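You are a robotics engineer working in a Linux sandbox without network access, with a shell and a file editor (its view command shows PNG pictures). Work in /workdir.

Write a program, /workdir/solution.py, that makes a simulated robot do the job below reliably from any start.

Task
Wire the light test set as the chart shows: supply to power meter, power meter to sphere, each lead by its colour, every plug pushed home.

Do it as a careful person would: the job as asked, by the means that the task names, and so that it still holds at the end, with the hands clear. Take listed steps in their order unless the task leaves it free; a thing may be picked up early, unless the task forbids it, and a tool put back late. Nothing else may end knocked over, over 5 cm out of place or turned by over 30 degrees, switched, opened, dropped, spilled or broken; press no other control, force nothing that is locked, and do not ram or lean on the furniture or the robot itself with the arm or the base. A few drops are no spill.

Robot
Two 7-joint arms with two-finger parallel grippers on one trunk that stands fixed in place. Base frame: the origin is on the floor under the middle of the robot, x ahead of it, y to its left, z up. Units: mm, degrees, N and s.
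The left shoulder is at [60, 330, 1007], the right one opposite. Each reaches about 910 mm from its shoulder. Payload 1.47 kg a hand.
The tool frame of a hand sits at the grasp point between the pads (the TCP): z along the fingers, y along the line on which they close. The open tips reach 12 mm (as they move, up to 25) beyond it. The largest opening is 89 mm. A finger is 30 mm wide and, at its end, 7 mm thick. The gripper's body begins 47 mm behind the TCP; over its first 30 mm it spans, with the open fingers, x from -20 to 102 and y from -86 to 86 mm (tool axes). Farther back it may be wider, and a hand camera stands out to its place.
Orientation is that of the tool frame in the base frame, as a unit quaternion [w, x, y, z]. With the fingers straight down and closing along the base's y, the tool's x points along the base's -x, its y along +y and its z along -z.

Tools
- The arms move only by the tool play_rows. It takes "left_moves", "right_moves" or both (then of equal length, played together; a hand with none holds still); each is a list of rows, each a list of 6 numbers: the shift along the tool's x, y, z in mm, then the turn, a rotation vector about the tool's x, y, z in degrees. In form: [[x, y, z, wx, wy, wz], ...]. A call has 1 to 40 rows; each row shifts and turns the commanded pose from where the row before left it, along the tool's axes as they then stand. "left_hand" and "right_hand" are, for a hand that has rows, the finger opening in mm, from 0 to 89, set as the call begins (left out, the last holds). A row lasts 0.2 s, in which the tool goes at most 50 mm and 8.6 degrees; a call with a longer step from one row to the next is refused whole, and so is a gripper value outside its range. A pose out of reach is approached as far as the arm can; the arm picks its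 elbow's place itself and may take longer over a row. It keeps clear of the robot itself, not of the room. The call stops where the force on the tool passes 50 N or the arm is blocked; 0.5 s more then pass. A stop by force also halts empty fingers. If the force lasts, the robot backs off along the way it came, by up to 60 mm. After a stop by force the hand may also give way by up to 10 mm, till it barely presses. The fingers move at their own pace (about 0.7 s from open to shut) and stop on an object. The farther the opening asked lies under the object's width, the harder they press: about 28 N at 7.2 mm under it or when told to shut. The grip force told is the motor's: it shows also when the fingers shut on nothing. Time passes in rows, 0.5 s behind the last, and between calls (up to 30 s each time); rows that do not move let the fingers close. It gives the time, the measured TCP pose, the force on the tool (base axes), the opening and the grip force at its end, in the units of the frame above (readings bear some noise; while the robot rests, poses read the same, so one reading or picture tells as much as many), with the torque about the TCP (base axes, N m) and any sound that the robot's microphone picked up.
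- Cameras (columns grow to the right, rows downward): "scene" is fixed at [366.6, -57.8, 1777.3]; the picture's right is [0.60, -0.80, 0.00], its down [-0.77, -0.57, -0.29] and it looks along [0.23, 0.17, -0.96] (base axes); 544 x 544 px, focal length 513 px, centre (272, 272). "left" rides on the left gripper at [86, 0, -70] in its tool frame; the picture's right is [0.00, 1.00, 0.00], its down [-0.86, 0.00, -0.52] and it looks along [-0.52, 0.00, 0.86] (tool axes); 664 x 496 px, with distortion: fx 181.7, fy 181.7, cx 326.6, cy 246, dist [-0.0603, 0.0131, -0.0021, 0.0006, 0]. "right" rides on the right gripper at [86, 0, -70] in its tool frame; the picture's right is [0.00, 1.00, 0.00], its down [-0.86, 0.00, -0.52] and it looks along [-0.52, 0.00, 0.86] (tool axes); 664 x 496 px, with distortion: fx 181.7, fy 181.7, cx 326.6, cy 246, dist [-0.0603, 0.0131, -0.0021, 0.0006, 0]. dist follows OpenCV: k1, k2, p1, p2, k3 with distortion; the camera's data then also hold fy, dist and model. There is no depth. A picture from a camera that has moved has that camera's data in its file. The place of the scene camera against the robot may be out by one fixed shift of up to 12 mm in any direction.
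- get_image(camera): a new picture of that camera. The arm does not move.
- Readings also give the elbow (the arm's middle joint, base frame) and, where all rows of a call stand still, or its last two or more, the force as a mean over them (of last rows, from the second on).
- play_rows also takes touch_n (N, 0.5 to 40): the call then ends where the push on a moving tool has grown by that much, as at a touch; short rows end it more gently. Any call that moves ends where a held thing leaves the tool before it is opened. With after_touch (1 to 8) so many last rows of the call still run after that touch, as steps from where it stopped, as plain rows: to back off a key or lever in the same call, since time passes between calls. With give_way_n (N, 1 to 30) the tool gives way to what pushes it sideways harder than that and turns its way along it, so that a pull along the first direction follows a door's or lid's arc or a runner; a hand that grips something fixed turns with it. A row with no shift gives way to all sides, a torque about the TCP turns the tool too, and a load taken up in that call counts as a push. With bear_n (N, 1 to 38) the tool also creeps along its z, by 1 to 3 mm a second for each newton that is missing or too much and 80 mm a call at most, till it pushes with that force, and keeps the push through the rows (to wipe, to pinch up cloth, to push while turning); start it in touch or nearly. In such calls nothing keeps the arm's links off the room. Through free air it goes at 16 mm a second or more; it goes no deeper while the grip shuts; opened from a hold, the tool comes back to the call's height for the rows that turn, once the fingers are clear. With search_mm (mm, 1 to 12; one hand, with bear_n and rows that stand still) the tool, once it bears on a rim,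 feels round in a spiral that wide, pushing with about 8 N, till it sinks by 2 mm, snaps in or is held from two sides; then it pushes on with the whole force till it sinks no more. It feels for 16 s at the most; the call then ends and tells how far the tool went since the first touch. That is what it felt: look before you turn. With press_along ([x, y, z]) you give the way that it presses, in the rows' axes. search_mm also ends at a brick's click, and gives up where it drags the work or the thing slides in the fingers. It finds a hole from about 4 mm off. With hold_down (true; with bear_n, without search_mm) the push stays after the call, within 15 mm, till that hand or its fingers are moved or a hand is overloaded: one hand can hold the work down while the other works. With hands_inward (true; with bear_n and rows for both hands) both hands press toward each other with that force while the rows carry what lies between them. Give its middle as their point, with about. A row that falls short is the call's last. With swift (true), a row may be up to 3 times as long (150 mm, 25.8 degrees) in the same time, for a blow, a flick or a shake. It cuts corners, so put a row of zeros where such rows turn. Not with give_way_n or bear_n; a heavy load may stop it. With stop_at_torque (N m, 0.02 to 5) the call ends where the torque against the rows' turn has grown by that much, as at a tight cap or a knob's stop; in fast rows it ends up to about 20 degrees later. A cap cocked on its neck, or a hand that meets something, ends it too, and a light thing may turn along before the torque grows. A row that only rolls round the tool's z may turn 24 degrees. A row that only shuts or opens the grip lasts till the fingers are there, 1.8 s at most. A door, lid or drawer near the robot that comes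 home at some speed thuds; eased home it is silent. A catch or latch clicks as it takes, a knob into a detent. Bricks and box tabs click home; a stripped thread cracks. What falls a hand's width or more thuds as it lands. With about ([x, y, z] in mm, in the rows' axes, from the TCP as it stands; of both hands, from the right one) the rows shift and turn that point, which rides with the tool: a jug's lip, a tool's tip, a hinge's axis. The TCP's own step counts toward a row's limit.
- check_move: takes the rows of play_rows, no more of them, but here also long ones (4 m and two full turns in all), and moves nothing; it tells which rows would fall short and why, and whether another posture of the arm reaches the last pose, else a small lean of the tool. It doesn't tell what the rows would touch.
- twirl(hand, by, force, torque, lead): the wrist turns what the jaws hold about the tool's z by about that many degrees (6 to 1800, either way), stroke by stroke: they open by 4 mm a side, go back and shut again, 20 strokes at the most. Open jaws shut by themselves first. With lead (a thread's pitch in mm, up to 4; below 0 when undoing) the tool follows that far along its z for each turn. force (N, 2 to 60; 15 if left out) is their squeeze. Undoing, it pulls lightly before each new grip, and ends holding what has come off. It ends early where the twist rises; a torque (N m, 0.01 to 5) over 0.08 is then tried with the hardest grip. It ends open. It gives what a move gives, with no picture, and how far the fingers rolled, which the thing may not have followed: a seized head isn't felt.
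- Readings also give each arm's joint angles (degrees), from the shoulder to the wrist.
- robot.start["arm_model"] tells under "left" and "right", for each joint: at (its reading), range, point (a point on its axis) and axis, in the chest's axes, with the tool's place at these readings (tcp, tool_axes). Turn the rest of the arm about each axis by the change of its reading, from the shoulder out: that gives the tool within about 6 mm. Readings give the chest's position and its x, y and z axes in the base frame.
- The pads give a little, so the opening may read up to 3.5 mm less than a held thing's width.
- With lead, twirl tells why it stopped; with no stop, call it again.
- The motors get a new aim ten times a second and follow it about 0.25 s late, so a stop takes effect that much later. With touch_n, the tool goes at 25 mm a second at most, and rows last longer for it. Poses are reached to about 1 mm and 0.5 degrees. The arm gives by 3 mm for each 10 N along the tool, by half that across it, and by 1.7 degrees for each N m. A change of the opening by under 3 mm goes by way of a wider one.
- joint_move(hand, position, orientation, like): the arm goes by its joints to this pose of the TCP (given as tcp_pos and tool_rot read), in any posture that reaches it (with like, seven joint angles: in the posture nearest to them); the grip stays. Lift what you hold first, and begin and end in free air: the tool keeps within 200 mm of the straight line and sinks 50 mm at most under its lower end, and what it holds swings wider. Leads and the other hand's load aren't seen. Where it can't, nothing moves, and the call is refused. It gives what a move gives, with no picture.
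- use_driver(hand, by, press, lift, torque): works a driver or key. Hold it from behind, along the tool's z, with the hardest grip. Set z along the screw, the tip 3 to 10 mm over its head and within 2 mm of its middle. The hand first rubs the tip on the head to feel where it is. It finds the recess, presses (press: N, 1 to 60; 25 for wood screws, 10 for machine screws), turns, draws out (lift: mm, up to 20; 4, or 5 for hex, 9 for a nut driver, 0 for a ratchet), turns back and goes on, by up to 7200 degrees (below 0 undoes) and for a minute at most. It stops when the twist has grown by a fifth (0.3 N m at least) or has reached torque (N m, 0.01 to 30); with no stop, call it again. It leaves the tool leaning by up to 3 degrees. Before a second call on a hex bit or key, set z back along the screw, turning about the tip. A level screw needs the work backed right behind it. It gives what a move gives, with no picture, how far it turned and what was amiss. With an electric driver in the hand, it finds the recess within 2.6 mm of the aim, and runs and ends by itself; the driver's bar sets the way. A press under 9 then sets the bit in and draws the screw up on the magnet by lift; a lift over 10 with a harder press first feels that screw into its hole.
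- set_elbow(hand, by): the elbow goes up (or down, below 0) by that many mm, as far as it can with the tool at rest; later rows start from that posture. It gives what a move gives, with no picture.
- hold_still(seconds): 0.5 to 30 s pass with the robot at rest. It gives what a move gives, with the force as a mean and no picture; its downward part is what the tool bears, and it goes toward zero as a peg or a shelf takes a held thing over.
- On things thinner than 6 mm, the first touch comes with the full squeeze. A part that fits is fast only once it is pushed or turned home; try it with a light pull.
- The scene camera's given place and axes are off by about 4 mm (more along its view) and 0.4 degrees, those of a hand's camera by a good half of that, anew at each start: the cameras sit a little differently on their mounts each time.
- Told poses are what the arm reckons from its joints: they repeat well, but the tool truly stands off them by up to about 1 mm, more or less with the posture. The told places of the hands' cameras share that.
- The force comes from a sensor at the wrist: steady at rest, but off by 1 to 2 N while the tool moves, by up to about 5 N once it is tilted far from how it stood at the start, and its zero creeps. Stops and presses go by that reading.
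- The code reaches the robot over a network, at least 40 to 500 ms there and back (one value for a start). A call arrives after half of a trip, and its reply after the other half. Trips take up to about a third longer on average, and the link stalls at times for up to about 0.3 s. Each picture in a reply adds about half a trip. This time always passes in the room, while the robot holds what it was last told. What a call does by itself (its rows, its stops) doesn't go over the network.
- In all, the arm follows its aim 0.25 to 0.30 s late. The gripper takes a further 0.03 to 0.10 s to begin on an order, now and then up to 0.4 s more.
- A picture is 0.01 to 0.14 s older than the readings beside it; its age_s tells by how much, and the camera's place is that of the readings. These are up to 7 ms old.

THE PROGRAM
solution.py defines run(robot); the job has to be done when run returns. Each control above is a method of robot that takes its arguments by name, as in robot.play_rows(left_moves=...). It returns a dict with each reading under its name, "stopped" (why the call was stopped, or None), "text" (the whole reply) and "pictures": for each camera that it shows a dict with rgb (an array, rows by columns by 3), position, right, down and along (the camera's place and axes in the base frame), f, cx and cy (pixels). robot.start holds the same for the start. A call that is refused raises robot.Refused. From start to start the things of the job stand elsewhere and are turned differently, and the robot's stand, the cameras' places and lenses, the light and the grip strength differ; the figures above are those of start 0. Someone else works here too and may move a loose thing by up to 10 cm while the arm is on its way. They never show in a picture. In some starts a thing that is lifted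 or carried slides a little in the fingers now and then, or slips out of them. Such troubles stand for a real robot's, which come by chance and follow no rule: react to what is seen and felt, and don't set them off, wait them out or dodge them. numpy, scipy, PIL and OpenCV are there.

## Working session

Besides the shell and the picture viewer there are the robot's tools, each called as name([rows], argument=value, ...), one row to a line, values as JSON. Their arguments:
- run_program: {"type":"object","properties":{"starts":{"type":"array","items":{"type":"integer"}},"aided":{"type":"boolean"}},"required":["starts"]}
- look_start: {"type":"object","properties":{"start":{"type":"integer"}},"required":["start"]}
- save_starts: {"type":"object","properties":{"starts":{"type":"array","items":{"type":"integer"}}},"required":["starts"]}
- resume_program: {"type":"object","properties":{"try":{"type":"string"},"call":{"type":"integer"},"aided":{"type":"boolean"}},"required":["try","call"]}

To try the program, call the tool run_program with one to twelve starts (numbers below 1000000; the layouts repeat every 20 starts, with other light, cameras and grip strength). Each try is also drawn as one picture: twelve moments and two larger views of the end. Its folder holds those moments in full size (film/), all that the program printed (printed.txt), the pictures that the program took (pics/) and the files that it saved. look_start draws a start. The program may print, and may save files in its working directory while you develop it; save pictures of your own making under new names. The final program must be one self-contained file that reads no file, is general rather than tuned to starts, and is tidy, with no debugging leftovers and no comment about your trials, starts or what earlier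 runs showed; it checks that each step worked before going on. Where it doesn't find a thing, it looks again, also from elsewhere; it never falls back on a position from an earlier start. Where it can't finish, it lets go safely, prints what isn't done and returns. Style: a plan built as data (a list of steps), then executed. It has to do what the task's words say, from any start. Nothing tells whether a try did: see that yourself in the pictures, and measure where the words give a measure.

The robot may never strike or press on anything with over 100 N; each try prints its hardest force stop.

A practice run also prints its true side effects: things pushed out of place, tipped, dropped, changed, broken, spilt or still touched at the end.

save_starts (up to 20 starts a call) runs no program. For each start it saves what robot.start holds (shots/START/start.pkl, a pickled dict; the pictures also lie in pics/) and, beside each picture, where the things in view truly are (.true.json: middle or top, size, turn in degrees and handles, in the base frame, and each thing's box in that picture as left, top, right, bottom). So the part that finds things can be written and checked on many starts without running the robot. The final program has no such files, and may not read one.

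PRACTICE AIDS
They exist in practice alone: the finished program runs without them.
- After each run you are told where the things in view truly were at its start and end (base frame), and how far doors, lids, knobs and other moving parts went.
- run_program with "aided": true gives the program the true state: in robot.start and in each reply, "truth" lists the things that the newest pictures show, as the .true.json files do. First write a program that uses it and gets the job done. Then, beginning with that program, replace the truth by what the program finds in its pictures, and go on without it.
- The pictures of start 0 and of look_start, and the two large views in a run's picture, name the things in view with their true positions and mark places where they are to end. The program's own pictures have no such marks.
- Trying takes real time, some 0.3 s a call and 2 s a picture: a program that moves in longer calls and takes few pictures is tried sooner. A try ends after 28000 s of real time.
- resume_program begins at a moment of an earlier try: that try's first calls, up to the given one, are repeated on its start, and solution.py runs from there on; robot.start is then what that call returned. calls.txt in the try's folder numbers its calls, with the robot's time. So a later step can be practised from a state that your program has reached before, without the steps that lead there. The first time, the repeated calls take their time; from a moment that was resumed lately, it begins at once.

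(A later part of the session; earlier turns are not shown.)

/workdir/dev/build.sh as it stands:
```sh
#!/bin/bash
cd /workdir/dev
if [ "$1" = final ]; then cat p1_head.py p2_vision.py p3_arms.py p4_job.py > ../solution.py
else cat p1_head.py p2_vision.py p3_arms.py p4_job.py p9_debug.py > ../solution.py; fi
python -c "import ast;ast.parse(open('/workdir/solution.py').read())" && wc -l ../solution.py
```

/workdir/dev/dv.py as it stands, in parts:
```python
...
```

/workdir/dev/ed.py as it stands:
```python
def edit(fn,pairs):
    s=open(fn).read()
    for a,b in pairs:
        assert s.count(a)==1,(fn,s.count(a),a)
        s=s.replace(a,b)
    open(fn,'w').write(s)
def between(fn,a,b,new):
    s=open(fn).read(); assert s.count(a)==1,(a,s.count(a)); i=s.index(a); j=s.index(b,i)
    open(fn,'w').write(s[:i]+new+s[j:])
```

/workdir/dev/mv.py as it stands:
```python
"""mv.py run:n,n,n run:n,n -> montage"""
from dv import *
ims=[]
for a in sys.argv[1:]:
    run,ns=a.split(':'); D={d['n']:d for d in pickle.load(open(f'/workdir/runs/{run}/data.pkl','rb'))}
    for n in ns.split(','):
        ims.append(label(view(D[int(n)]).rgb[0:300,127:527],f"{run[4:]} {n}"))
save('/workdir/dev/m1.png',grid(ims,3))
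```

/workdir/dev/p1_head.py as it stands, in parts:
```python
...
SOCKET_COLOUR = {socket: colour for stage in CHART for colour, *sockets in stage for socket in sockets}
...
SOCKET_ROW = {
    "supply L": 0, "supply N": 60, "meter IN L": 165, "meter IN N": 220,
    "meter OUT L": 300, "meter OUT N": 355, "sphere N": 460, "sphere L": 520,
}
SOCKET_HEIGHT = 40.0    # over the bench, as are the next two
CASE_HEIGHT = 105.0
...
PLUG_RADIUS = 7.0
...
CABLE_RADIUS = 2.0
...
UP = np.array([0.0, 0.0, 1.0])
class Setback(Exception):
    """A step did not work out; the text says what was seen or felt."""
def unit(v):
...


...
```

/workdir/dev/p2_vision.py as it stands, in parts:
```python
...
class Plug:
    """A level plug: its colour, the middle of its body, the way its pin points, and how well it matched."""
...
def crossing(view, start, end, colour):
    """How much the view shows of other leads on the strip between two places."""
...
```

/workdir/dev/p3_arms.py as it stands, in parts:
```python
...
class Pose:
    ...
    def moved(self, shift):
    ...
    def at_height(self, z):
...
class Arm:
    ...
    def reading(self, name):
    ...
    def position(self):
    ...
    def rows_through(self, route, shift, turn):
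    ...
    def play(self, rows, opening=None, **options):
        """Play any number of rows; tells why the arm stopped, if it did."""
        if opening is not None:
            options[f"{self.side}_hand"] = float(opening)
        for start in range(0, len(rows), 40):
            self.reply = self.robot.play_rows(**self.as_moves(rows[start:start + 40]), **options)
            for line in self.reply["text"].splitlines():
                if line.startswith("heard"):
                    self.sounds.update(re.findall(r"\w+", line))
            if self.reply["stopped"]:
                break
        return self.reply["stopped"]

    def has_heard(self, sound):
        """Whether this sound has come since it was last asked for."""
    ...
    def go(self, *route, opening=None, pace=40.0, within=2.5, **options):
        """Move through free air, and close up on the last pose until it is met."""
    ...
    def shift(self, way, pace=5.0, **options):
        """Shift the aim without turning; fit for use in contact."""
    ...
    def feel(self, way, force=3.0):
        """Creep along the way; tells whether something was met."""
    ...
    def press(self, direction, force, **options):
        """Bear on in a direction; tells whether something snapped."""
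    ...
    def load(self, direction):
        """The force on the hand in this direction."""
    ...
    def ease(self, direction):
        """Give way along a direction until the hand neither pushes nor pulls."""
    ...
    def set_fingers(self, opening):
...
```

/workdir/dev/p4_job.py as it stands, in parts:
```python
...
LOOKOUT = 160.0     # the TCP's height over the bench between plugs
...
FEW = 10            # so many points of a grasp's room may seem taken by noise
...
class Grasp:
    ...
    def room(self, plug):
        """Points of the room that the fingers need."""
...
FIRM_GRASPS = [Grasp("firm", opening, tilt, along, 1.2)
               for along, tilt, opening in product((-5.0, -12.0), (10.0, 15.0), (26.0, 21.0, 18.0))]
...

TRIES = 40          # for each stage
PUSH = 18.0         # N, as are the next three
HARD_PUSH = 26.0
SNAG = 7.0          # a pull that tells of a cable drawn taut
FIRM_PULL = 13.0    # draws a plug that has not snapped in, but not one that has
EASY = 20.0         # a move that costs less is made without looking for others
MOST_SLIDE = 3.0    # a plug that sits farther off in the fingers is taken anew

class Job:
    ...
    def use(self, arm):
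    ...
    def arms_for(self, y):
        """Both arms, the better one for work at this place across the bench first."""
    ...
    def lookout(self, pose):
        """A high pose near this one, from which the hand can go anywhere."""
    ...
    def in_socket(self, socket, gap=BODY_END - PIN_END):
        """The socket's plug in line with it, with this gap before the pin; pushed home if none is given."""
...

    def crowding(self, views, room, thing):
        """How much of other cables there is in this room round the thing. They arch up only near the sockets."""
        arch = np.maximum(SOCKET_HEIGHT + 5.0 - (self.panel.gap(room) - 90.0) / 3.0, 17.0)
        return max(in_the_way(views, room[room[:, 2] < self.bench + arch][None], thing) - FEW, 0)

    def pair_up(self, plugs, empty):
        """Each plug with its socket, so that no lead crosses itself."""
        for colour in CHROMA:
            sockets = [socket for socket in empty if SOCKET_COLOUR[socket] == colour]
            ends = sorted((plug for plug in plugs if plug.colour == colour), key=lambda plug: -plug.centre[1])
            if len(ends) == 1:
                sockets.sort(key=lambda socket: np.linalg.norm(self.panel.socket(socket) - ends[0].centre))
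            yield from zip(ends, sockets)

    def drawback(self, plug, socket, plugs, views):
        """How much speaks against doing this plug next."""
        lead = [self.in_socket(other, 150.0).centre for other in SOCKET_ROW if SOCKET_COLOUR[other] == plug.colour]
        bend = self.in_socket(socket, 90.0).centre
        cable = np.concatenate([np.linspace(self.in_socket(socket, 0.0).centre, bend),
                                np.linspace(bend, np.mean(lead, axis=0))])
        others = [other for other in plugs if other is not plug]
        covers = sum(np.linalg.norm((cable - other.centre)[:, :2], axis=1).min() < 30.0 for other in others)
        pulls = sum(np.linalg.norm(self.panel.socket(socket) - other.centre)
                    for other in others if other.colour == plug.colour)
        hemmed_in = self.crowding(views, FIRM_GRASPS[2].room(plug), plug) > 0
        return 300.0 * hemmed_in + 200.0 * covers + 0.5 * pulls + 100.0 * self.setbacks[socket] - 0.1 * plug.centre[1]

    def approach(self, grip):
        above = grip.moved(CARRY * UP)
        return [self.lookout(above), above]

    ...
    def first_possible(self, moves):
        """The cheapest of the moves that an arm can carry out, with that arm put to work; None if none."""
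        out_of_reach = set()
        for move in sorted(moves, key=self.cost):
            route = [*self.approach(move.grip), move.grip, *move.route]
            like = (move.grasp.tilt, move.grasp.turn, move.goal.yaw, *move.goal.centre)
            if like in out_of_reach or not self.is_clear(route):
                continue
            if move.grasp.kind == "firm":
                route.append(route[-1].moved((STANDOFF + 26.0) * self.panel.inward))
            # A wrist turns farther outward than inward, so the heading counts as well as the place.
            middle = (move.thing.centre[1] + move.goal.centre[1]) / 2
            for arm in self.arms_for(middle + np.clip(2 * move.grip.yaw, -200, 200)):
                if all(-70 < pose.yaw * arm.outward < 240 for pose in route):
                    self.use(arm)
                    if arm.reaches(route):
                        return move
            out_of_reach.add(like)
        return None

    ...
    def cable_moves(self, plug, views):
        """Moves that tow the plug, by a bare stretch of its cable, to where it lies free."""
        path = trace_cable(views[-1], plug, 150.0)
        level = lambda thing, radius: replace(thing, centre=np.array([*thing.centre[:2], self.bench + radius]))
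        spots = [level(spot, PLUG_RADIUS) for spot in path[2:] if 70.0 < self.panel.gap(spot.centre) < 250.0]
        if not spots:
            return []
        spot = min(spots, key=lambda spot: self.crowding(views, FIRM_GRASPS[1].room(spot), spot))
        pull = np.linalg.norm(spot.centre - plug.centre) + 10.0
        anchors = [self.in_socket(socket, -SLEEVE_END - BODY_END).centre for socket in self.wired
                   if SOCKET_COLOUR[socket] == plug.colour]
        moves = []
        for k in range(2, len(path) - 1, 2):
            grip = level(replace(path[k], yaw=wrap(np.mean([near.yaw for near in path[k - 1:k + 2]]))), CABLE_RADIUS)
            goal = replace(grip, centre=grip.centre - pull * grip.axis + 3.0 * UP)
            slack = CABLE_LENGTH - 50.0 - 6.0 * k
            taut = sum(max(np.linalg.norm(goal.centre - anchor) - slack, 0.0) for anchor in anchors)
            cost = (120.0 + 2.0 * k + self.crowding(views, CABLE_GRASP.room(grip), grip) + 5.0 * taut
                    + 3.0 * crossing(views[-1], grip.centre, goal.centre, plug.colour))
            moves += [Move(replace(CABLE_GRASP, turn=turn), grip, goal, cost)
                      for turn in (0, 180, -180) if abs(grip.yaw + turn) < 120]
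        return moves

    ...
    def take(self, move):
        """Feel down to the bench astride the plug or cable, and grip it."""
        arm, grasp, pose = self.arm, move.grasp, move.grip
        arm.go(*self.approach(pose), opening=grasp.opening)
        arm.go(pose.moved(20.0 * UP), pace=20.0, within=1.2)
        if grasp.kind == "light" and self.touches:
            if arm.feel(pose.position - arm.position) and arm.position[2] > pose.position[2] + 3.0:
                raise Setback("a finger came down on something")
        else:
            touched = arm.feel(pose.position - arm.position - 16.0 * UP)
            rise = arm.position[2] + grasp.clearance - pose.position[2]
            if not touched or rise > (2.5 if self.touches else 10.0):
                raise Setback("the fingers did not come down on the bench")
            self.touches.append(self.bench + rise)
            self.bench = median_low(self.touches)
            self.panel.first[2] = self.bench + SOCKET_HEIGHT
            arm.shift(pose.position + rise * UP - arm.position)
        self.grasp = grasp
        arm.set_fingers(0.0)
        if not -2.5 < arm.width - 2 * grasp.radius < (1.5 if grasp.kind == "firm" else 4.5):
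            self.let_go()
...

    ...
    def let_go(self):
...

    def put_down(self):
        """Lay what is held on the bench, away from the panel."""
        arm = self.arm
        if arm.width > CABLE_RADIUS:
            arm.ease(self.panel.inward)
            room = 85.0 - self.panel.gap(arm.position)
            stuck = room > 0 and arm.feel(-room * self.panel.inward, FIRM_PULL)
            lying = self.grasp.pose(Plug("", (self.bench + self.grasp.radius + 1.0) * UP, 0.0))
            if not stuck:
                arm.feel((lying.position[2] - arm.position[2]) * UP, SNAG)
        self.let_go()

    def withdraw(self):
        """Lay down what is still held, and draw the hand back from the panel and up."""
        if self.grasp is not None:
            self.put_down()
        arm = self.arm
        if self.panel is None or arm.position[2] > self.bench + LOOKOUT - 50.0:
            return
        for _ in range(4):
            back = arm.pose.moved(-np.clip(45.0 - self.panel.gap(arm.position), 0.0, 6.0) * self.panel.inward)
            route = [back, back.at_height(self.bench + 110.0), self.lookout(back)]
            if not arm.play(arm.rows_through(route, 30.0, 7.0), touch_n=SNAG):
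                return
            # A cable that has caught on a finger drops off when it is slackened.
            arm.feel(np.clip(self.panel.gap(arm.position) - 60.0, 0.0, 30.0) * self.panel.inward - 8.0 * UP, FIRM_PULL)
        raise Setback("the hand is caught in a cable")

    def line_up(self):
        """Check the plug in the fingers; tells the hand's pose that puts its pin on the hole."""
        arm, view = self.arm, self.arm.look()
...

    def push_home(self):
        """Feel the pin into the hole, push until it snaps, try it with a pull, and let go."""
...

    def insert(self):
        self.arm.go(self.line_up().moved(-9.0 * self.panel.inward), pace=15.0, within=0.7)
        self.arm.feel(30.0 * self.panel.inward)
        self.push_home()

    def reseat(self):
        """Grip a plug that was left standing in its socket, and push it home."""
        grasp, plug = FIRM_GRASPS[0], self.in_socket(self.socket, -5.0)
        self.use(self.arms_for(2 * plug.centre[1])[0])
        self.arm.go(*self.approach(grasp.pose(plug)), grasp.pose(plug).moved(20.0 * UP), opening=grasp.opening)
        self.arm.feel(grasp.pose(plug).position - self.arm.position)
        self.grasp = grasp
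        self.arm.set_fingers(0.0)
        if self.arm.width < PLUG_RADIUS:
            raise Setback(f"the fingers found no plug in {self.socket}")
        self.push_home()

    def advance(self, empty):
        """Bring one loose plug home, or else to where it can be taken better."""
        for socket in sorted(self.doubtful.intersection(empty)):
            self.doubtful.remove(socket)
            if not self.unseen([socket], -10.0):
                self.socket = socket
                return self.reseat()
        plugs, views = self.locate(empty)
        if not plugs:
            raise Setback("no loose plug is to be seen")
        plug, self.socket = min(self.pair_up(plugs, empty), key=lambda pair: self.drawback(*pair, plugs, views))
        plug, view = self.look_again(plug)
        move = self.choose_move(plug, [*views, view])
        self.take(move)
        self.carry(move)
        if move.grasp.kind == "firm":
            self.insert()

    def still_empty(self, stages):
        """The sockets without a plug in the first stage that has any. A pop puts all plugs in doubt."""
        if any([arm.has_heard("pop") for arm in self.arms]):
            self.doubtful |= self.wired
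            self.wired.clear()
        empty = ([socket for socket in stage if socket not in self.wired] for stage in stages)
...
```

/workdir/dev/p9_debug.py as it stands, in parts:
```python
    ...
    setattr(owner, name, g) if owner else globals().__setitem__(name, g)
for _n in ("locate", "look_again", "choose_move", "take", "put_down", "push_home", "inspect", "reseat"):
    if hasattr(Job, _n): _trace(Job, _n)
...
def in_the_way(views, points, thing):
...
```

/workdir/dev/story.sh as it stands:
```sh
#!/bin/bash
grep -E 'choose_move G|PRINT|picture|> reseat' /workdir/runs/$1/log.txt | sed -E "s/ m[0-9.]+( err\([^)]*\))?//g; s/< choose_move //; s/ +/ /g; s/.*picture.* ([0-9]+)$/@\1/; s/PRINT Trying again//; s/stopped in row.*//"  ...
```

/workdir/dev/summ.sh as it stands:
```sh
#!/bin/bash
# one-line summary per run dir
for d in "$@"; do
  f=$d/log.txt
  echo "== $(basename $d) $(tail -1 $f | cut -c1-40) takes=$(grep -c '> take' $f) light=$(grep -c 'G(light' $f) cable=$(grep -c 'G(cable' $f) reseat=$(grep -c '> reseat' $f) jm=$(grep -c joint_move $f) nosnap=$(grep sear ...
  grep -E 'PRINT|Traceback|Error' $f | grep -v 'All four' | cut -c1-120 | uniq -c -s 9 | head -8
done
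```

View /workdir/dev/m1.png

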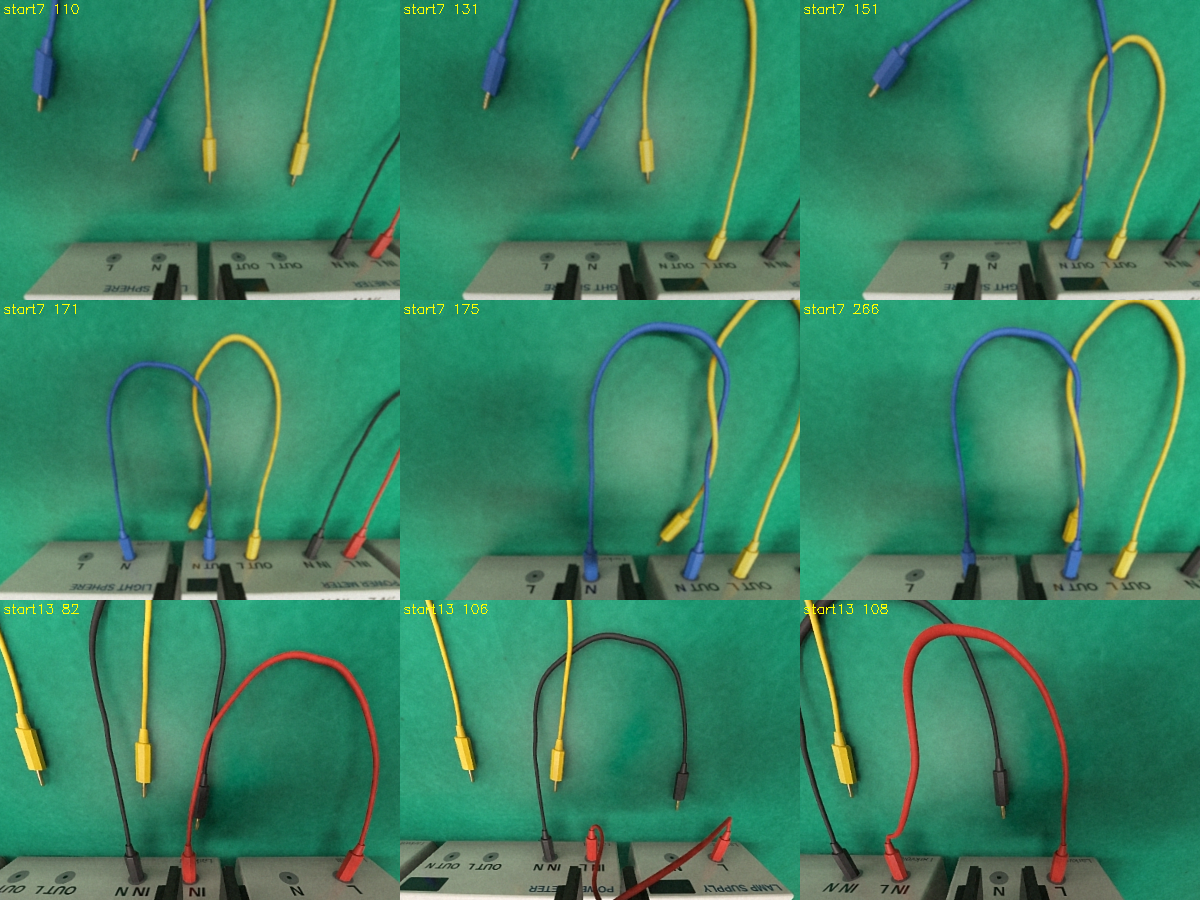

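```bash
cd /workdir/runs; f(){ sed 's/play_rows//; s/J \[.*\]//; s/stopped in row/stop/; s/(.* hand).*asked//' | cut -c1-150; }; grep -A16 'not black' 011_start13/log.txt | f; grep -h -A4 'search_mm' 011_start18/log.txt 010_start8/log.txt | grep -v snap | grep -A3 search_mm | f | head -0;  for r in 011_start18 010_start8; do grep -B2 -A2 'bear_n.: 26' $r/log.txt | f; done
cd ../dev; python - <<'E'
from ed import *
between('p4_job.py','    def crowding(self','    def pair_up','''    def crowding(self, views, room, thing):
        """How much of other leads there is in this room round the thing. Cables arch up only near the sockets."""
        gap, offset = self.panel.gap(room), (room - self.panel.first) @ self.panel.right
        if any(((gap < 55.0) & (np.abs(offset - SOCKET_ROW[socket]) < PLUG_RADIUS)).any() for socket in self.wired):
            return BLOCKED
        arch = np.maximum(SOCKET_HEIGHT + 5.0 - (gap - 90.0) / 3.0, 17.0)
        return 3.0 * max(in_the_way(views, room[room[:, 2] < self.bench + arch][None], thing) - FEW, 0)

''')
between('p4_job.py','    def drawback(self','    def approach','''    def covers(self, socket, plugs):
        """How many of the plugs will lie under the cable that arches out of this socket."""
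        lead = [self.in_socket(other, 140.0).centre for other in SOCKET_ROW
                if SOCKET_COLOUR[other] == SOCKET_COLOUR[socket]]
        bend = self.in_socket(socket, 90.0).centre
        cable = np.concatenate([np.linspace(self.in_socket(socket, 0.0).centre, bend),
                                np.linspace(bend, np.mean(lead, axis=0))])
        return sum(np.linalg.norm((cable - plug.centre)[:, :2], axis=1).min() < 30.0 for plug in plugs)

    def choose_plug(self, plugs, empty, views):
        """The next plug and its socket: one lead at a time, and its harder plug first, while the lead is slack."""
        pairs = list(self.pair_up(plugs, empty))
        hemmed_in = {socket: self.crowding(views, FIRM_GRASPS[2].room(plug), plug) > 0 for plug, socket in pairs}

        def drawback(pair):
            plug, socket = pair
            lead = [other for other in SOCKET_ROW if SOCKET_COLOUR[other] == plug.colour]
            twins = [other for other in plugs if other.colour == plug.colour and other is not plug]
            strangers = [other for other in plugs if other.colour != plug.colour]
            for_lead = sum(self.covers(other, strangers) + hemmed_in.get(other, 0) - 6 * (other in self.wired)
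                           for other in lead)
            for_plug = 100.0 * self.covers(socket, twins) - 200.0 * hemmed_in[socket] + sum(
                0.3 * np.linalg.norm(self.panel.socket(socket) - twin.centre) for twin in twins)
            return 400.0 * for_lead + for_plug + 300.0 * max(self.setbacks[socket] - 2, 0)

        return min(pairs, key=drawback)

''')
edit('p4_job.py',[
("min(self.pair_up(plugs, empty), key=lambda pair: self.drawback(*pair, plugs, views))","self.choose_plug(plugs, empty, views)"),
("+ 3.0 * crossing(","+ 6.0 * crossing("),
("if like in out_of_reach or not","if move.cost >= BLOCKED or like in out_of_reach or not"),
('''FIRM_PULL = 13.0    # draws a plug that has not snapped in, but not one that has
''',''),
("as are the next three","as are the next two"),
('''MOST_SLIDE = 3.0 ''','''BLOCKED = 1e5       # the cost of a move that cannot be made
MOST_SLIDE = 3.0 '''),
("pace=20.0, within=1.2)","pace=20.0, within=1.2, touch_n=SNAG)"),
])
between('p4_job.py','    def put_down(self','    def line_up','''    def put_down(self):
        """Lay what is held on the bench, away from the panel."""
        arm = self.arm
        if arm.width > CABLE_RADIUS:
            arm.feel(min(self.panel.gap(arm.position) - 85.0, 0.0) * self.panel.inward, SNAG)
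            lying = self.grasp.pose(Plug("", (self.bench + self.grasp.radius + 1.0) * UP, 0.0))
            arm.feel((lying.position[2] - arm.position[2]) * UP, SNAG)
        self.let_go()

    def withdraw(self):
        """Lay down what is still held, and draw the hand back from the panel and up."""
        if self.grasp is not None:
            self.put_down()
        arm = self.arm
        if self.panel is None or arm.position[2] > self.bench + LOOKOUT - 50.0:
            return
        for opening in (35.0, 50.0, 65.0, 80.0):
            back = arm.pose.moved(-np.clip(45.0 - self.panel.gap(arm.position), 0.0, 6.0) * self.panel.inward)
            route = [back, back.at_height(self.bench + 110.0), self.lookout(back)]
            if not arm.play(arm.rows_through(route, 30.0, 7.0), touch_n=SNAG):
                return
            # A cable that has caught on a finger drops off when the hand gives way to it.
            pull = unit(arm.reading("contact_force") * [1, 1, 0] + self.panel.inward)
            arm.feel(np.clip(self.panel.gap(arm.position) - 60.0, 0.0, 30.0) * pull - 8.0 * UP, 2 * SNAG)
            arm.set_fingers(opening)
        raise Setback("the hand is caught in a cable")

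''')
between('p4_job.py','    def push_home(self','    def advance','''    def insert(self):
        """Feel the pin into the hole, push until it snaps, try it with a light pull, and let go."""
        arm, inward = self.arm, self.panel.inward
        arm.go(self.line_up().moved(-9.0 * inward), pace=15.0, within=0.7)
        arm.feel(30.0 * inward)
        self.doubtful.add(self.socket)
        snapped = arm.press(inward, PUSH, search_mm=5.0)
        home = self.grasp.pose(self.in_socket(self.socket)).position
        if not snapped and (home - arm.position) @ inward < 11.0 and arm.width > PLUG_RADIUS:
            snapped = arm.press(inward, HARD_PUSH)
        arm.ease(inward)
        if not snapped:
            arm.shift(-25.0 * inward, pace=2.5)
            arm.sounds.discard("pop")
            raise Setback(f"the plug did not snap into {self.socket}")
        slack = arm.load(inward)
        arm.shift(-2.5 * inward, pace=1.0)
        holds = arm.load(inward) - slack > 2.5
        arm.shift(5.0 * inward, pace=1.5)
        self.let_go()
        if arm.has_heard("pop") or not holds:
            raise Setback(f"the plug does not hold in {self.socket}")
        self.doubtful.remove(self.socket)
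        self.wired.add(self.socket)

    def reseat(self):
        """Grip a plug that stands in its socket, and press it home."""
        grasp, plug = FIRM_GRASPS[0], self.in_socket(self.socket, -8.0)
        self.use(self.arms_for(2 * plug.centre[1])[0])
        arm, pose = self.arm, grasp.pose(plug)
        arm.go(*self.approach(pose), pose.moved(25.0 * UP), opening=grasp.opening)
        arm.feel(pose.position - arm.position)
        arm.set_fingers(0.0)
        gripped = arm.width > PLUG_RADIUS
        if gripped:
            arm.press(self.panel.inward, HARD_PUSH)
            arm.ease(self.panel.inward)
        arm.set_fingers(grasp.opening)
        if not gripped:
            raise Setback(f"the fingers found no plug in {self.socket}")
        self.wired.add(self.socket)

''')
edit('p9_debug.py',[('"push_home", ','"insert", ')])
E
./build.sh
```

```text
[ 186.5] PRINT Trying again: the plug in the fingers is not black.
[ 186.5] > put_down supply N
[ 191.8]     #95  l 22 {'touch_n': 7.0} p [570.9 150.1 769.8] ytr [ 0.2 10.  -0. ] F [ 0.3 -0.7  0.3] w 13.5  
[ 193.2]     #96  l 3 {'left_hand': 21.0} p [570.9 150.2 769.9] ytr [ 0.2 10.1 -0. ] F [-0.1 -0.5  0.2] w 20.8  
[ 199.2]     #97  l 6 {'touch_n': 7.0} p [571.1 148.3 886.7] ytr [-0.4  9.8 -0.1] F [ 1.2 -3.1 -3.2] w 20.8  stop 6 (left hand): the force on the tool
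[ 204.1]     #98  l 21 {'touch_n': 13.0} p [600.3 150.4 879.1] ytr [-0.1  9.9 -0.1] F [-0.2 -0.7 -0.7] w 20.8  
[ 208.4]     #99  l 4 {'touch_n': 7.0} p [599.1 148.6 894.6] ytr [-0.2  9.9  0.4] F [-0.1 -3.4 -4.1] w 21.3  stop 4 (left hand): the force on the tool
[ 210.3]     #100  l 6 {'touch_n': 13.0} p [604.1 149.9 888. ] ytr [-0.1  9.9  0.5] F [ 0.  -1.5 -1.1] w 20.8  
[ 215.0]     #101  l 5 {'touch_n': 7.0} p [601.5 147.8 895.4] ytr [-0.6  9.8 -0.3] F [-0.4 -3.  -4. ] w 21.3  stop 5 (left hand): the force on the too
[ 216.8]     #102  l 6 {'touch_n': 13.0} p [604.1 150.4 888.2] ytr [-0.1  9.8 -0.3] F [-0.2 -1.4 -1.7] w 20.8  
[ 221.7]     #103  l 5 {'touch_n': 7.0} p [601.4 147.7 896.5] ytr [-0.7  9.6  0.1] F [-0.5 -3.6 -3.8] w 21.3  stop 5 (left hand): the force on the too
[ 223.5]     #104  l 6 {'touch_n': 13.0} p [604.1 150.8 888.9] ytr [-0.2  9.9  0. ] F [ 0.1 -1.7 -1.9] w 20.8  
[ 223.5] PRINT Trying again: the hand is caught in a cable.
[ 223.5] > locate supply N
[ 225.0]     #105  l 4 {'left_hand': 26.0} p [602.9  55.2 900. ] ytr [0.4 5.2 0.2] F [-0.1  0.2 -0.4] w 25.9  
[ 225.0]     picture {'camera': 'left'} 106
[ 225.0] < locate [[<black [580.1 152.4 746.6] 4 m0.04 err(-0.8,1.7,-0.4,-0.6)>], []]
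[ 331.1] > push_home sphere N
[ 336.1]     #150  r 5 {'bear_n': 18.0, 'search_mm': 5.0} p [ 633.4 -300.4  803.6] ytr [0.4 8.9 0.2] F [-1.3  0.9 -1.7] w 13.9 
[ 337.9]     #151  r 5 {'bear_n': 26.0} p [ 641.  -300.5  801.4] ytr [ 0.1  7.5 -0. ] F [-21.2  -2.3   3.8] w 13.9   heard: snap
[ 339.6]     #152  r 5 {} p [ 640.8 -300.5  801. ] ytr [-0.1  8.3  0.2] F [-2.9  0.3 -2.7] w 13.9  
[ 341.2]     #153  r 4 {} p [ 640.6 -300.6  801.1] ytr [0.1 8.7 0.3] F [ 4.1  1.5 -6.3] w 13.9  
[ 188.5] > push_home supply N 
[ 207.2]     #93  l 5 {'bear_n': 18.0, 'search_mm': 5.0} p [588.4 251.8 804.7] ytr [ 0.3  8.7 -2.1] F [-8.5 -0.4 -9.4] w 13.6 
[ 208.8]     #94  l 5 {'bear_n': 26.0} p [592.5 251.6 804.7] ytr [ 0.3  8.  -1.9] F [-23.9   2.   -3.6] w 13.6   heard: snap
[ 210.6]     #95  l 6 {} p [592.2 251.8 804.5] ytr [ 0.3  9.1 -2.1] F [ -3.3  -1.3 -11. ] w 13.6  
[ 211.4]     #96  l 1 {} p [592.2 251.8 804.6] ytr [ 0.3  9.1 -2.2] F [ -3.4  -1.3 -11.1] w 13.6  
1339 ../solution.py
```

```bash
cd /workdir/dev; python - <<'E'
from ed import *
edit('p4_job.py',[('''            pull = unit(arm.reading("contact_force") * [1, 1, 0] + self.panel.inward)
            arm.feel(np.clip(self.panel.gap(arm.position) - 60.0, 0.0, 30.0) * pull - 8.0 * UP, 2 * SNAG)
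''','''            way = 30.0 * unit(arm.reading("contact_force") * [1, 1, 0] + self.panel.inward) - 20.0 * UP
            arm.feel(way - max(60.0 - self.panel.gap(arm.position + way), 0.0) * self.panel.inward, 2 * SNAG)
'''),("TRIES = 40 ","TRIES = 30 ")])
E
./build.sh
```

```text
1339 ../solution.py
```

run_program(starts=[7,13,8,14,2,6], aided=true)

```text
start 7: the program ran to its end; ended at 877 s after 386 calls; force stops 0; side effects: none; picture: runs/012_start7/film.png
truly, at the start (base frame, mm): red lead middle [399.0, 157.0, 742.0]; red plug middle [521.0, 182.0, 747.0], turned -102.0 degrees; red plug middle [500.0, 85.0, 747.0], turned -102.0 degrees; black lead middle [490.0, -127.0, 743.0]; black plug middle [607.0, -84.0, 747.0], turned -93.0 degrees; black plug middle [601.0, -184.0, 747.0], turned -94.0 degrees; yellow lead middle [438.0, -190.0, 743.0]; yellow plug middle [552.0, -134.0, 747.0], turned -86.0 degrees; yellow plug middle [550.0, -235.0, 747.0], turned -87.0 degrees; blue lead middle [410.0, -283.0, 743.0]; blue plug middle [529.0, -305.0, 747.0], turned -124.0 degrees; blue plug middle [480.0, -389.0, 747.0], turned -124.0 degrees
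truly, at the end (base frame, mm): red lead middle [544.0, 75.0, 759.0]; red plug middle [652.0, 160.0, 780.0], turned -90.0 degrees; red plug middle [652.0, -5.0, 780.0], turned -90.0 degrees; black lead middle [543.0, 21.0, 761.0]; black plug middle [652.0, 100.0, 780.0], turned -90.0 degrees; black plug middle [652.0, -60.0, 780.0], turned -90.0 degrees; yellow lead middle [571.0, -257.0, 771.0]; yellow plug middle [652.0, -140.0, 780.0], turned -90.0 degrees; yellow plug middle [652.0, -360.0, 780.0], turned -90.0 degrees; blue lead middle [570.0, -284.0, 780.0]; blue plug middle [652.0, -195.0, 780.0], turned -90.0 degrees; blue plug middle [652.0, -300.0, 780.0], turned -90.0 degrees
All four leads are wired as the chart shows.

start 13: the program ran to its end; ended at 588 s after 275 calls; force stops 0; side effects: none; picture: runs/012_start13/film.png
truly, at the start (base frame, mm): red lead middle [464.0, 206.0, 742.0]; red plug middle [586.0, 233.0, 747.0], turned -102.0 degrees; red plug middle [566.0, 135.0, 747.0], turned -102.0 degrees; black lead middle [479.0, 11.0, 742.0]; black plug middle [596.0, 55.0, 747.0], turned -93.0 degrees; black plug middle [590.0, -45.0, 747.0], turned -93.0 degrees; yellow lead middle [442.0, -27.0, 743.0]; yellow plug middle [561.0, 6.0, 747.0], turned -98.0 degrees; yellow plug middle [548.0, -93.0, 747.0], turned -98.0 degrees; blue lead middle [488.0, -311.0, 742.0]; blue plug middle [595.0, -248.0, 747.0], turned -83.0 degrees; blue plug middle [607.0, -347.0, 747.0], turned -83.0 degrees
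truly, at the end (base frame, mm): red lead middle [544.0, 126.0, 759.0]; red plug middle [652.0, 210.0, 780.0], turned -90.0 degrees; red plug middle [652.0, 45.0, 780.0], turned -90.0 degrees; black lead middle [561.0, 34.0, 769.0]; black plug middle [652.0, 150.0, 780.0], turned -89.0 degrees; black plug middle [651.0, -10.0, 780.0], turned -90.0 degrees; yellow lead middle [550.0, -201.0, 764.0]; yellow plug middle [652.0, -90.0, 780.0], turned -90.0 degrees; yellow plug middle [652.0, -310.0, 780.0], turned -90.0 degrees; blue lead middle [541.0, -194.0, 759.0]; blue plug middle [652.0, -145.0, 780.0], turned -90.0 degrees; blue plug middle [652.0, -250.0, 780.0], turned -90.0 degrees
All four leads are wired as the chart shows.

start 8: the program ran to its end; ended at 463 s after 234 calls; force stops 0; side effects: none; picture: runs/012_start8/film.png
truly, at the start (base frame, mm): red lead middle [436.0, 287.0, 742.0]; red plug middle [550.0, 329.0, 747.0], turned -91.0 degrees; red plug middle [548.0, 231.0, 747.0], turned -98.0 degrees; black lead middle [417.0, 174.0, 742.0]; black plug middle [542.0, 182.0, 747.0], turned -103.0 degrees; black plug middle [507.0, 89.0, 747.0], turned -111.0 degrees; yellow lead middle [413.0, -61.0, 743.0]; yellow plug middle [509.0, 20.0, 747.0], turned -75.0 degrees; yellow plug middle [536.0, -77.0, 747.0], turned -73.0 degrees; blue lead middle [383.0, -149.0, 743.0]; blue plug middle [518.0, -162.0, 747.0], turned -108.0 degrees; blue plug middle [454.0, -231.0, 747.0], turned -112.0 degrees
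truly, at the end (base frame, mm): red lead middle [494.0, 227.0, 760.0]; red plug middle [602.0, 310.0, 780.0], turned -90.0 degrees; red plug middle [602.0, 145.0, 780.0], turned -90.0 degrees; black lead middle [494.0, 167.0, 760.0]; black plug middle [602.0, 250.0, 780.0], turned -90.0 degrees; black plug middle [602.0, 90.0, 780.0], turned -90.0 degrees; yellow lead middle [501.0, -95.0, 758.0]; yellow plug middle [602.0, 10.0, 780.0], turned -90.0 degrees; yellow plug middle [601.0, -210.0, 780.0], turned -91.0 degrees; blue lead middle [495.0, -85.0, 761.0]; blue plug middle [602.0, -45.0, 780.0], turned -90.0 degrees; blue plug middle [602.0, -150.0, 780.0], turned -90.0 degrees
All four leads are wired as the chart shows.

start 14: the program ran to its end; ended at 526 s after 234 calls; force stops 0; side effects: none; picture: runs/012_start14/film.png
truly, at the start (base frame, mm): red lead middle [473.0, 96.0, 742.0]; red plug middle [561.0, 184.0, 747.0], turned -69.0 degrees; red plug middle [597.0, 90.0, 747.0], turned -69.0 degrees; black lead middle [423.0, -39.0, 742.0]; black plug middle [535.0, 14.0, 747.0], turned -88.0 degrees; black plug middle [538.0, -86.0, 747.0], turned -88.0 degrees; yellow lead middle [473.0, -250.0, 744.0]; yellow plug middle [543.0, -148.0, 747.0], turned -58.0 degrees; yellow plug middle [597.0, -233.0, 747.0], turned -58.0 degrees; blue lead middle [477.0, -330.0, 742.0]; blue plug middle [599.0, -353.0, 747.0], turned -125.0 degrees; blue plug middle [542.0, -436.0, 747.0], turned -125.0 degrees
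truly, at the end (base frame, mm): red lead middle [544.0, 79.0, 759.0]; red plug middle [652.0, 160.0, 780.0], turned -90.0 degrees; red plug middle [652.0, -5.0, 780.0], turned -90.0 degrees; black lead middle [543.0, 21.0, 760.0]; black plug middle [652.0, 100.0, 780.0], turned -90.0 degrees; black plug middle [652.0, -60.0, 780.0], turned -90.0 degrees; yellow lead middle [552.0, -249.0, 760.0]; yellow plug middle [652.0, -140.0, 780.0], turned -90.0 degrees; yellow plug middle [652.0, -360.0, 780.0], turned -90.0 degrees; blue lead middle [572.0, -223.0, 768.0]; blue plug middle [652.0, -195.0, 780.0], turned -90.0 degrees; blue plug middle [652.0, -300.0, 780.0], turned -90.0 degrees
All four leads are wired as the chart shows.

start 2: the program ran to its end; ended at 499 s after 235 calls; force stops 0; side effects: none; picture: runs/012_start2/film.png
truly, at the start (base frame, mm): red lead middle [420.0, 31.0, 742.0]; red plug middle [544.0, 39.0, 747.0], turned -110.0 degrees; red plug middle [508.0, -58.0, 747.0], turned -108.0 degrees; black lead middle [480.0, -58.0, 743.0]; black plug middle [600.0, -28.0, 747.0], turned -100.0 degrees; black plug middle [584.0, -127.0, 747.0], turned -100.0 degrees; yellow lead middle [481.0, -184.0, 742.0]; yellow plug middle [605.0, -185.0, 747.0], turned -114.0 degrees; yellow plug middle [564.0, -277.0, 747.0], turned -114.0 degrees; blue lead middle [457.0, -462.0, 742.0]; blue plug middle [544.0, -373.0, 747.0], turned -68.0 degrees; blue plug middle [581.0, -466.0, 747.0], turned -68.0 degrees
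truly, at the end (base frame, mm): red lead middle [544.0, 22.0, 759.0]; red plug middle [652.0, 110.0, 780.0], turned -90.0 degrees; red plug middle [652.0, -55.0, 780.0], turned -90.0 degrees; black lead middle [543.0, -30.0, 761.0]; black plug middle [652.0, 50.0, 780.0], turned -90.0 degrees; black plug middle [652.0, -110.0, 780.0], turned -90.0 degrees; yellow lead middle [552.0, -299.0, 759.0]; yellow plug middle [652.0, -190.0, 780.0], turned -90.0 degrees; yellow plug middle [652.0, -410.0, 780.0], turned -90.0 degrees; blue lead middle [541.0, -304.0, 760.0]; blue plug middle [652.0, -245.0, 780.0], turned -90.0 degrees; blue plug middle [652.0, -350.0, 780.0], turned -90.0 degrees
All four leads are wired as the chart shows.

start 6: the program ran to its end; ended at 443 s after 188 calls; force stops 0; side effects: none; picture: runs/012_start6/film.png
truly, at the start (base frame, mm): red lead middle [478.0, 78.0, 744.0]; red plug middle [554.0, 175.0, 747.0], turned -60.0 degrees; red plug middle [603.0, 90.0, 747.0], turned -67.0 degrees; black lead middle [518.0, 8.0, 742.0]; black plug middle [642.0, 19.0, 747.0], turned -108.0 degrees; black plug middle [608.0, -78.0, 747.0], turned -110.0 degrees; yellow lead middle [517.0, -173.0, 742.0]; yellow plug middle [630.0, -121.0, 747.0], turned -89.0 degrees; yellow plug middle [631.0, -220.0, 747.0], turned -89.0 degrees; blue lead middle [534.0, -395.0, 742.0]; blue plug middle [624.0, -309.0, 747.0], turned -70.0 degrees; blue plug middle [658.0, -403.0, 747.0], turned -70.0 degrees
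truly, at the end (base frame, mm): red lead middle [594.0, 77.0, 760.0]; red plug middle [702.0, 160.0, 780.0], turned -90.0 degrees; red plug middle [702.0, -5.0, 780.0], turned -90.0 degrees; black lead middle [594.0, 27.0, 760.0]; black plug middle [702.0, 100.0, 780.0], turned -90.0 degrees; black plug middle [702.0, -60.0, 780.0], turned -90.0 degrees; yellow lead middle [601.0, -249.0, 760.0]; yellow plug middle [702.0, -140.0, 780.0], turned -90.0 degrees; yellow plug middle [702.0, -360.0, 780.0], turned -90.0 degrees; blue lead middle [591.0, -243.0, 759.0]; blue plug middle [702.0, -195.0, 780.0], turned -90.0 degrees; blue plug middle [702.0, -300.0, 780.0], turned -90.0 degrees
All four leads are wired as the chart shows.
```

```bash
cd /workdir/runs; ../dev/summ.sh 012_start* | cut -c1-150; ../dev/story.sh 012_start7 | sed -n 5,40p | sed -E 's/ c[0-9.]+ r/ r/; s/\[ ?([0-9]+)\.[0-9]\]/\1/'; echo;  ../dev/story.sh 012_start13 | sed -n 2,9p | sed -E 's/ c[0-9.]+ r/ r/; s/\[ ?([0-9]+)\.[0-9]\]/\1/'
```

```text
== 012_start13 [ 587.9] real seconds 598 takes=13 light=2 cable=1 reseat=0 jm=2 nosnap=0 falseshows=0
      1 [ 142.0] PRINT Trying again: the fingers did not come down on the bench.
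      1 [ 389.6] PRINT Trying again: the right arm was stopped: stopped in row 10 (right hand): the force on the tool changed by
== 012_start14 [ 526.1] real seconds 492 takes=10 light=0 cable=2 reseat=1 jm=2 nosnap=0 falseshows=0
      1 [ 120.6] PRINT Trying again: the plug does not hold in meter IN L.
== 012_start2 [ 499.4] real seconds 439 takes=9 light=0 cable=1 reseat=0 jm=4 nosnap=0 falseshows=0
      1 [ 270.7] PRINT Trying again: the right arm stays 7 mm short of its aim.
== 012_start6 [ 442.8] real seconds 426 takes=8 light=0 cable=0 reseat=0 jm=2 nosnap=0 falseshows=0
== 012_start7 [ 876.6] real seconds 894 takes=17 light=5 cable=0 reseat=0 jm=3 nosnap=2 falseshows=0
      1 [ 487.1] PRINT Trying again: the plug did not snap into sphere L.
      3 [ 535.0] PRINT Trying again: the plug does not sit right in the fingers.
== 012_start8 [ 463.3] real seconds 444 takes=10 light=0 cable=2 reseat=0 jm=2 nosnap=0 falseshows=0
      2 [ 311.3] PRINT Trying again: the right arm was stopped: stopped in row 5 (right hand): the force on the tool changed by 
185 G(firm o26 t10 a-5 r0) cost 0 back 0 <black [ 597.4 -184.4 747.2] -24> to [584.8 -61.4 780.2] -0 @93 @102 @104 @106
233 G(firm o26 t10 a-5 r0) cost 0 back 0 <blue [ 527.9 -304.9 747.2] -35> to [ 584.1 -196.4 780.2] -0 @114 @123 @125
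279 G(firm o26 t10 a-5 r0) cost 0 back 0 <blue [ 477.7 -392. 747.8] -57> to [ 583.5 -301.4 780.8] -0 @133 @143 @145 @147 @149
336 G(light o26 t4 a6 r0) cost 80 back 0 <yellow [ 584.6 -220.5 747.7] -35> to [ 532.5 -360.7 759.7] -0 @161 @163 @165 @167
387 G(light o20 t4 a6 r-180) cost 80 back 0 <yellow [ 532.5 -358.6 747.7] -33> to [ 510.8 -375.7 759.7] -0 @189 @192
436 G(firm o21 t10 a-5 r0) cost 1 back 0 <yellow [ 504.8 -371. 747.7] -45> to [ 583.1 -361.4 780.7] -0 @200
487 : the plug did not snap into sphere L. @213 @215 @217 @219 @221
516 G(firm o26 t10 a-5 r0) cost 0 back 0 <yellow [ 581.1 -349.9 747.8] -29> to [ 583.1 -361.4 780.8] -0 @229
535 : the plug does not sit right in the fingers. @235 @237 @239 @241
559 G(light o26 t4 a6 r0) cost 80 back 0 <yellow [ 575.2 -353.9 747.7] -23> to [ 538.1 -373.4 759.7] -0 @254 @256 @258 @260
599 G(firm o26 t10 a-5 r0) cost 0 back 0 <yellow [ 531.4 -364.9 747.7] -40> to [ 583.1 -361.4 780.7] -0 @268
619 : the plug does not sit right in the fingers. @274 @276
643 G(firm o26 t10 a-5 r0) cost 0 back 0 <yellow [ 555.6 -136.3 747.7] 72> to [ 584.4 -141.4 780.7] -0 @286 @298 @300 @302 @304
700 G(light o26 t14 a6 r0) cost 80 back 0 <yellow [ 571.9 -344.6 747.7] -24> to [ 538.4 -372.8 759.7] -0 @316 @318 @320 @322
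739 G(light o26 t14 a-14 r0) cost 80 back 0 <yellow [ 531. -368.6 747.7] -40> to [ 506.1 -372.7 759.7] -0 @334 @336 @338 @341
780 G(firm o26 t15 a-12 r0) cost 9 back 0 <yellow [ 484.9 -364.8 747.7] -61> to [ 583.1 -361.4 780.7] -0 @349
801 : the plug does not sit right in the fingers. @355 @357 @359 @361
824 G(firm o26 t15 a-12 r0) cost 9 back 0 <yellow [ 574.4 -356.2 747.7] -6> to [ 583.1 -361.4 780.7] -0 @369 @382 @384
876 PRINT All four leads are wired as the chart shows. 

37 G(firm o26 t10 a-5 r0) cost 0 back 0 <black [588.4 -44.7 747.6] -3> to [581.4 -9.1 780.6] 0 @31 @41 @43
80 G(firm o26 t10 a-5 r0) cost 0 back 0 <black [593.8 56.7 746.7] -9> to [581. 150.9 779.7] 0 @51 @60 @62 @64 @66
132 G(firm o18 t10 a-5 r0) cost 104 back 0 <red [562.7 135.8 746.7] -11> to [581.3 45.9 779.7] 0
142 : the fingers did not come down on the bench. @73 @75 @77 @79
155 G(light o26 t4 a6 r0) cost 104 back 0 <red [562.8 135.7 746.7] -11> to [541.1 60.8 758.7] -0 @91 @93
188 G(firm o26 t10 a-5 r0) cost 0 back 0 <red [541.7 58.9 746.7] -7> to [581.3 45.9 779.7] 0 @101 @111 @113
230 G(firm o26 t10 a-5 r0) cost 0 back 0 <red [584.1 234.7 746.7] 16> to [580.9 210.9 779.7] 0 @121 @130 @135 @137
278 G(firm o26 t10 a-5 r0) cost 0 back 0 <blue [ 592.7 -247.4 746.7] 7> to [ 581.8 -144.1 779.7] 0 @145 @154 @156
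```

```bash
cd /workdir/dev; python mv.py 012_start7:143,161,189,200,213,229,268,349,382; cd ../runs;  f(){ sed 's/play_rows//; s/J \[.*\]//; s/stopped in row/stop/; s/(.* hand).*asked//' | cut -c1-150; }; grep -E 'INHAND|find_slide' 012_start7/log.txt | tail -12 | paste - - | cut -c1-140; grep -B7 'does not hold' 012_start14/log.txt | f; grep -B4 'short of' 012_start2/log.txt | sed 's/play_rows//' | cut -c1-150; ../dev/story.sh 012_start8 | sed -n 7,12p | cut -c1-150
```

```text
[ 457.5]     INHAND true-nominal [-1.7  2.6  3.3] yaw -5.0	[ 457.5] < find_slide -1.0000000000000198
[ 535.0]     INHAND true-nominal [-3.1  1.6  8.9] yaw -4.0	[ 535.0] < find_slide 3.749999999999984
[ 619.5]     INHAND true-nominal [-2.3  1.4 10.6] yaw 3.0	[ 619.5] < find_slide 6.250000000000003
[ 664.3]     INHAND true-nominal [1.4 0.2 0.2] yaw 0.0	[ 664.3] < find_slide 0.49999999999998385
[ 801.9]     INHAND true-nominal [-1.2  2.   2.3] yaw -7.0	[ 801.9] < find_slide -7.749999999999968
[ 842.0]     INHAND true-nominal [-1.6  1.6  0.6] yaw -2.0	[ 842.0] < find_slide 0.25000000000000494
[ 107.2]     #51  l 4 {} p [614.6  -4.8 802.2] ytr [-0.2 10.1  0. ] F [ 0.   0.  -0.3] w 14.0  
[ 108.3]     #52  l 2 {} p [614.7  -4.6 801. ] ytr [-0.2 10.  -0.1] F [-0.1  0.  -0.3] w 14.0  
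[ 111.6]     #53  l 20 {'touch_n': 3.0} p [629.9  -4.7 801.4] ytr [-0.4 10.1 -0.1] F [ 0.7 -1.5 -0.7] w 14.0  stop 13 (left hand): the force on the to
[ 115.8]     #54  l 5 {'bear_n': 18.0, 'search_mm': 5.0} p [641.7  -5.7 802.3] ytr [0.4 7.7 1.8] F [ 0.4 -1.1 -0.9] w 14.0  heard: snap
[ 117.1]     #55  l 3 {} p [641.7  -5.7 802.2] ytr [0.3 7.8 1.7] F [ 2.6 -1.5 -1.2] w 14.0  
[ 118.7]     #56  l 4 {} p [641.8  -5.8 802.4] ytr [0.4 7.5 1.9] F [-6.8  1.8  1.8] w 14.0  
[ 120.6]     #57  l 3 {'left_hand': 26.0} p [641.8  -5.7 802.4] ytr [0.2 7.5 1.9] F [-0.3  0.2 -0.6] w 26.0  
[ 120.6] PRINT Trying again: the plug does not hold in meter IN L.
[ 267.1]       shows black [ 648.5 -110.4  779.9] True black
[ 267.1] > locate supply N
[ 269.8]     #125  r 9 {'right_hand': 26.0} p [ 605.2 -285.9  899.4] ytr [-0.1  5.3 -0.5] F [-0.2  0.  -0.4] w 25.5 J [-171  -15 -175] 
[ 270.7]     #126  r 2 {'right_hand': 26.0} p [ 604.9 -291.8  899.5] ytr [-0.5  5.2 -0.7] F [-0.2 -0.2 -0.2] w 25.5 J [-171  -15 -176] 
[ 270.7] PRINT Trying again: the right arm stays 7 mm short of its aim.
[ 250.1] G(firm o26 t10 a-5 c1.2 r0) cost 0 back 0 <yellow [535.6 -81. 747.3] 20> to [ 534.7 -209.5 780.3] 0 @135 @145 @147 @149 @151
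[ 297.0] G(cable o17 t2 a0 c0.5 r0) cost 930 back 0 <blue [ 480.1 -158.4 742.3] -56> to [379.1 -8.6 745.3] -56
[ 311.3] : the right arm was stopped:  @164 @166 @168 @170
[ 329.8] G(cable o17 t2 a0 c0.5 r0) cost 798 back 0 <blue [ 478.9 -154. 742.3] -59> to [386.2 1.5 745.3] -59
[ 344.6] : the right arm was stopped:  @183 @185 @187 @189
[ 363.9] G(firm o18 t10 a-5 c1.2 r0) cost 17 back 0 <blue [ 548.4 -226.5 747.1] -39> to [534.3 -44.5 780.1] 0 @198 @207 @209
```

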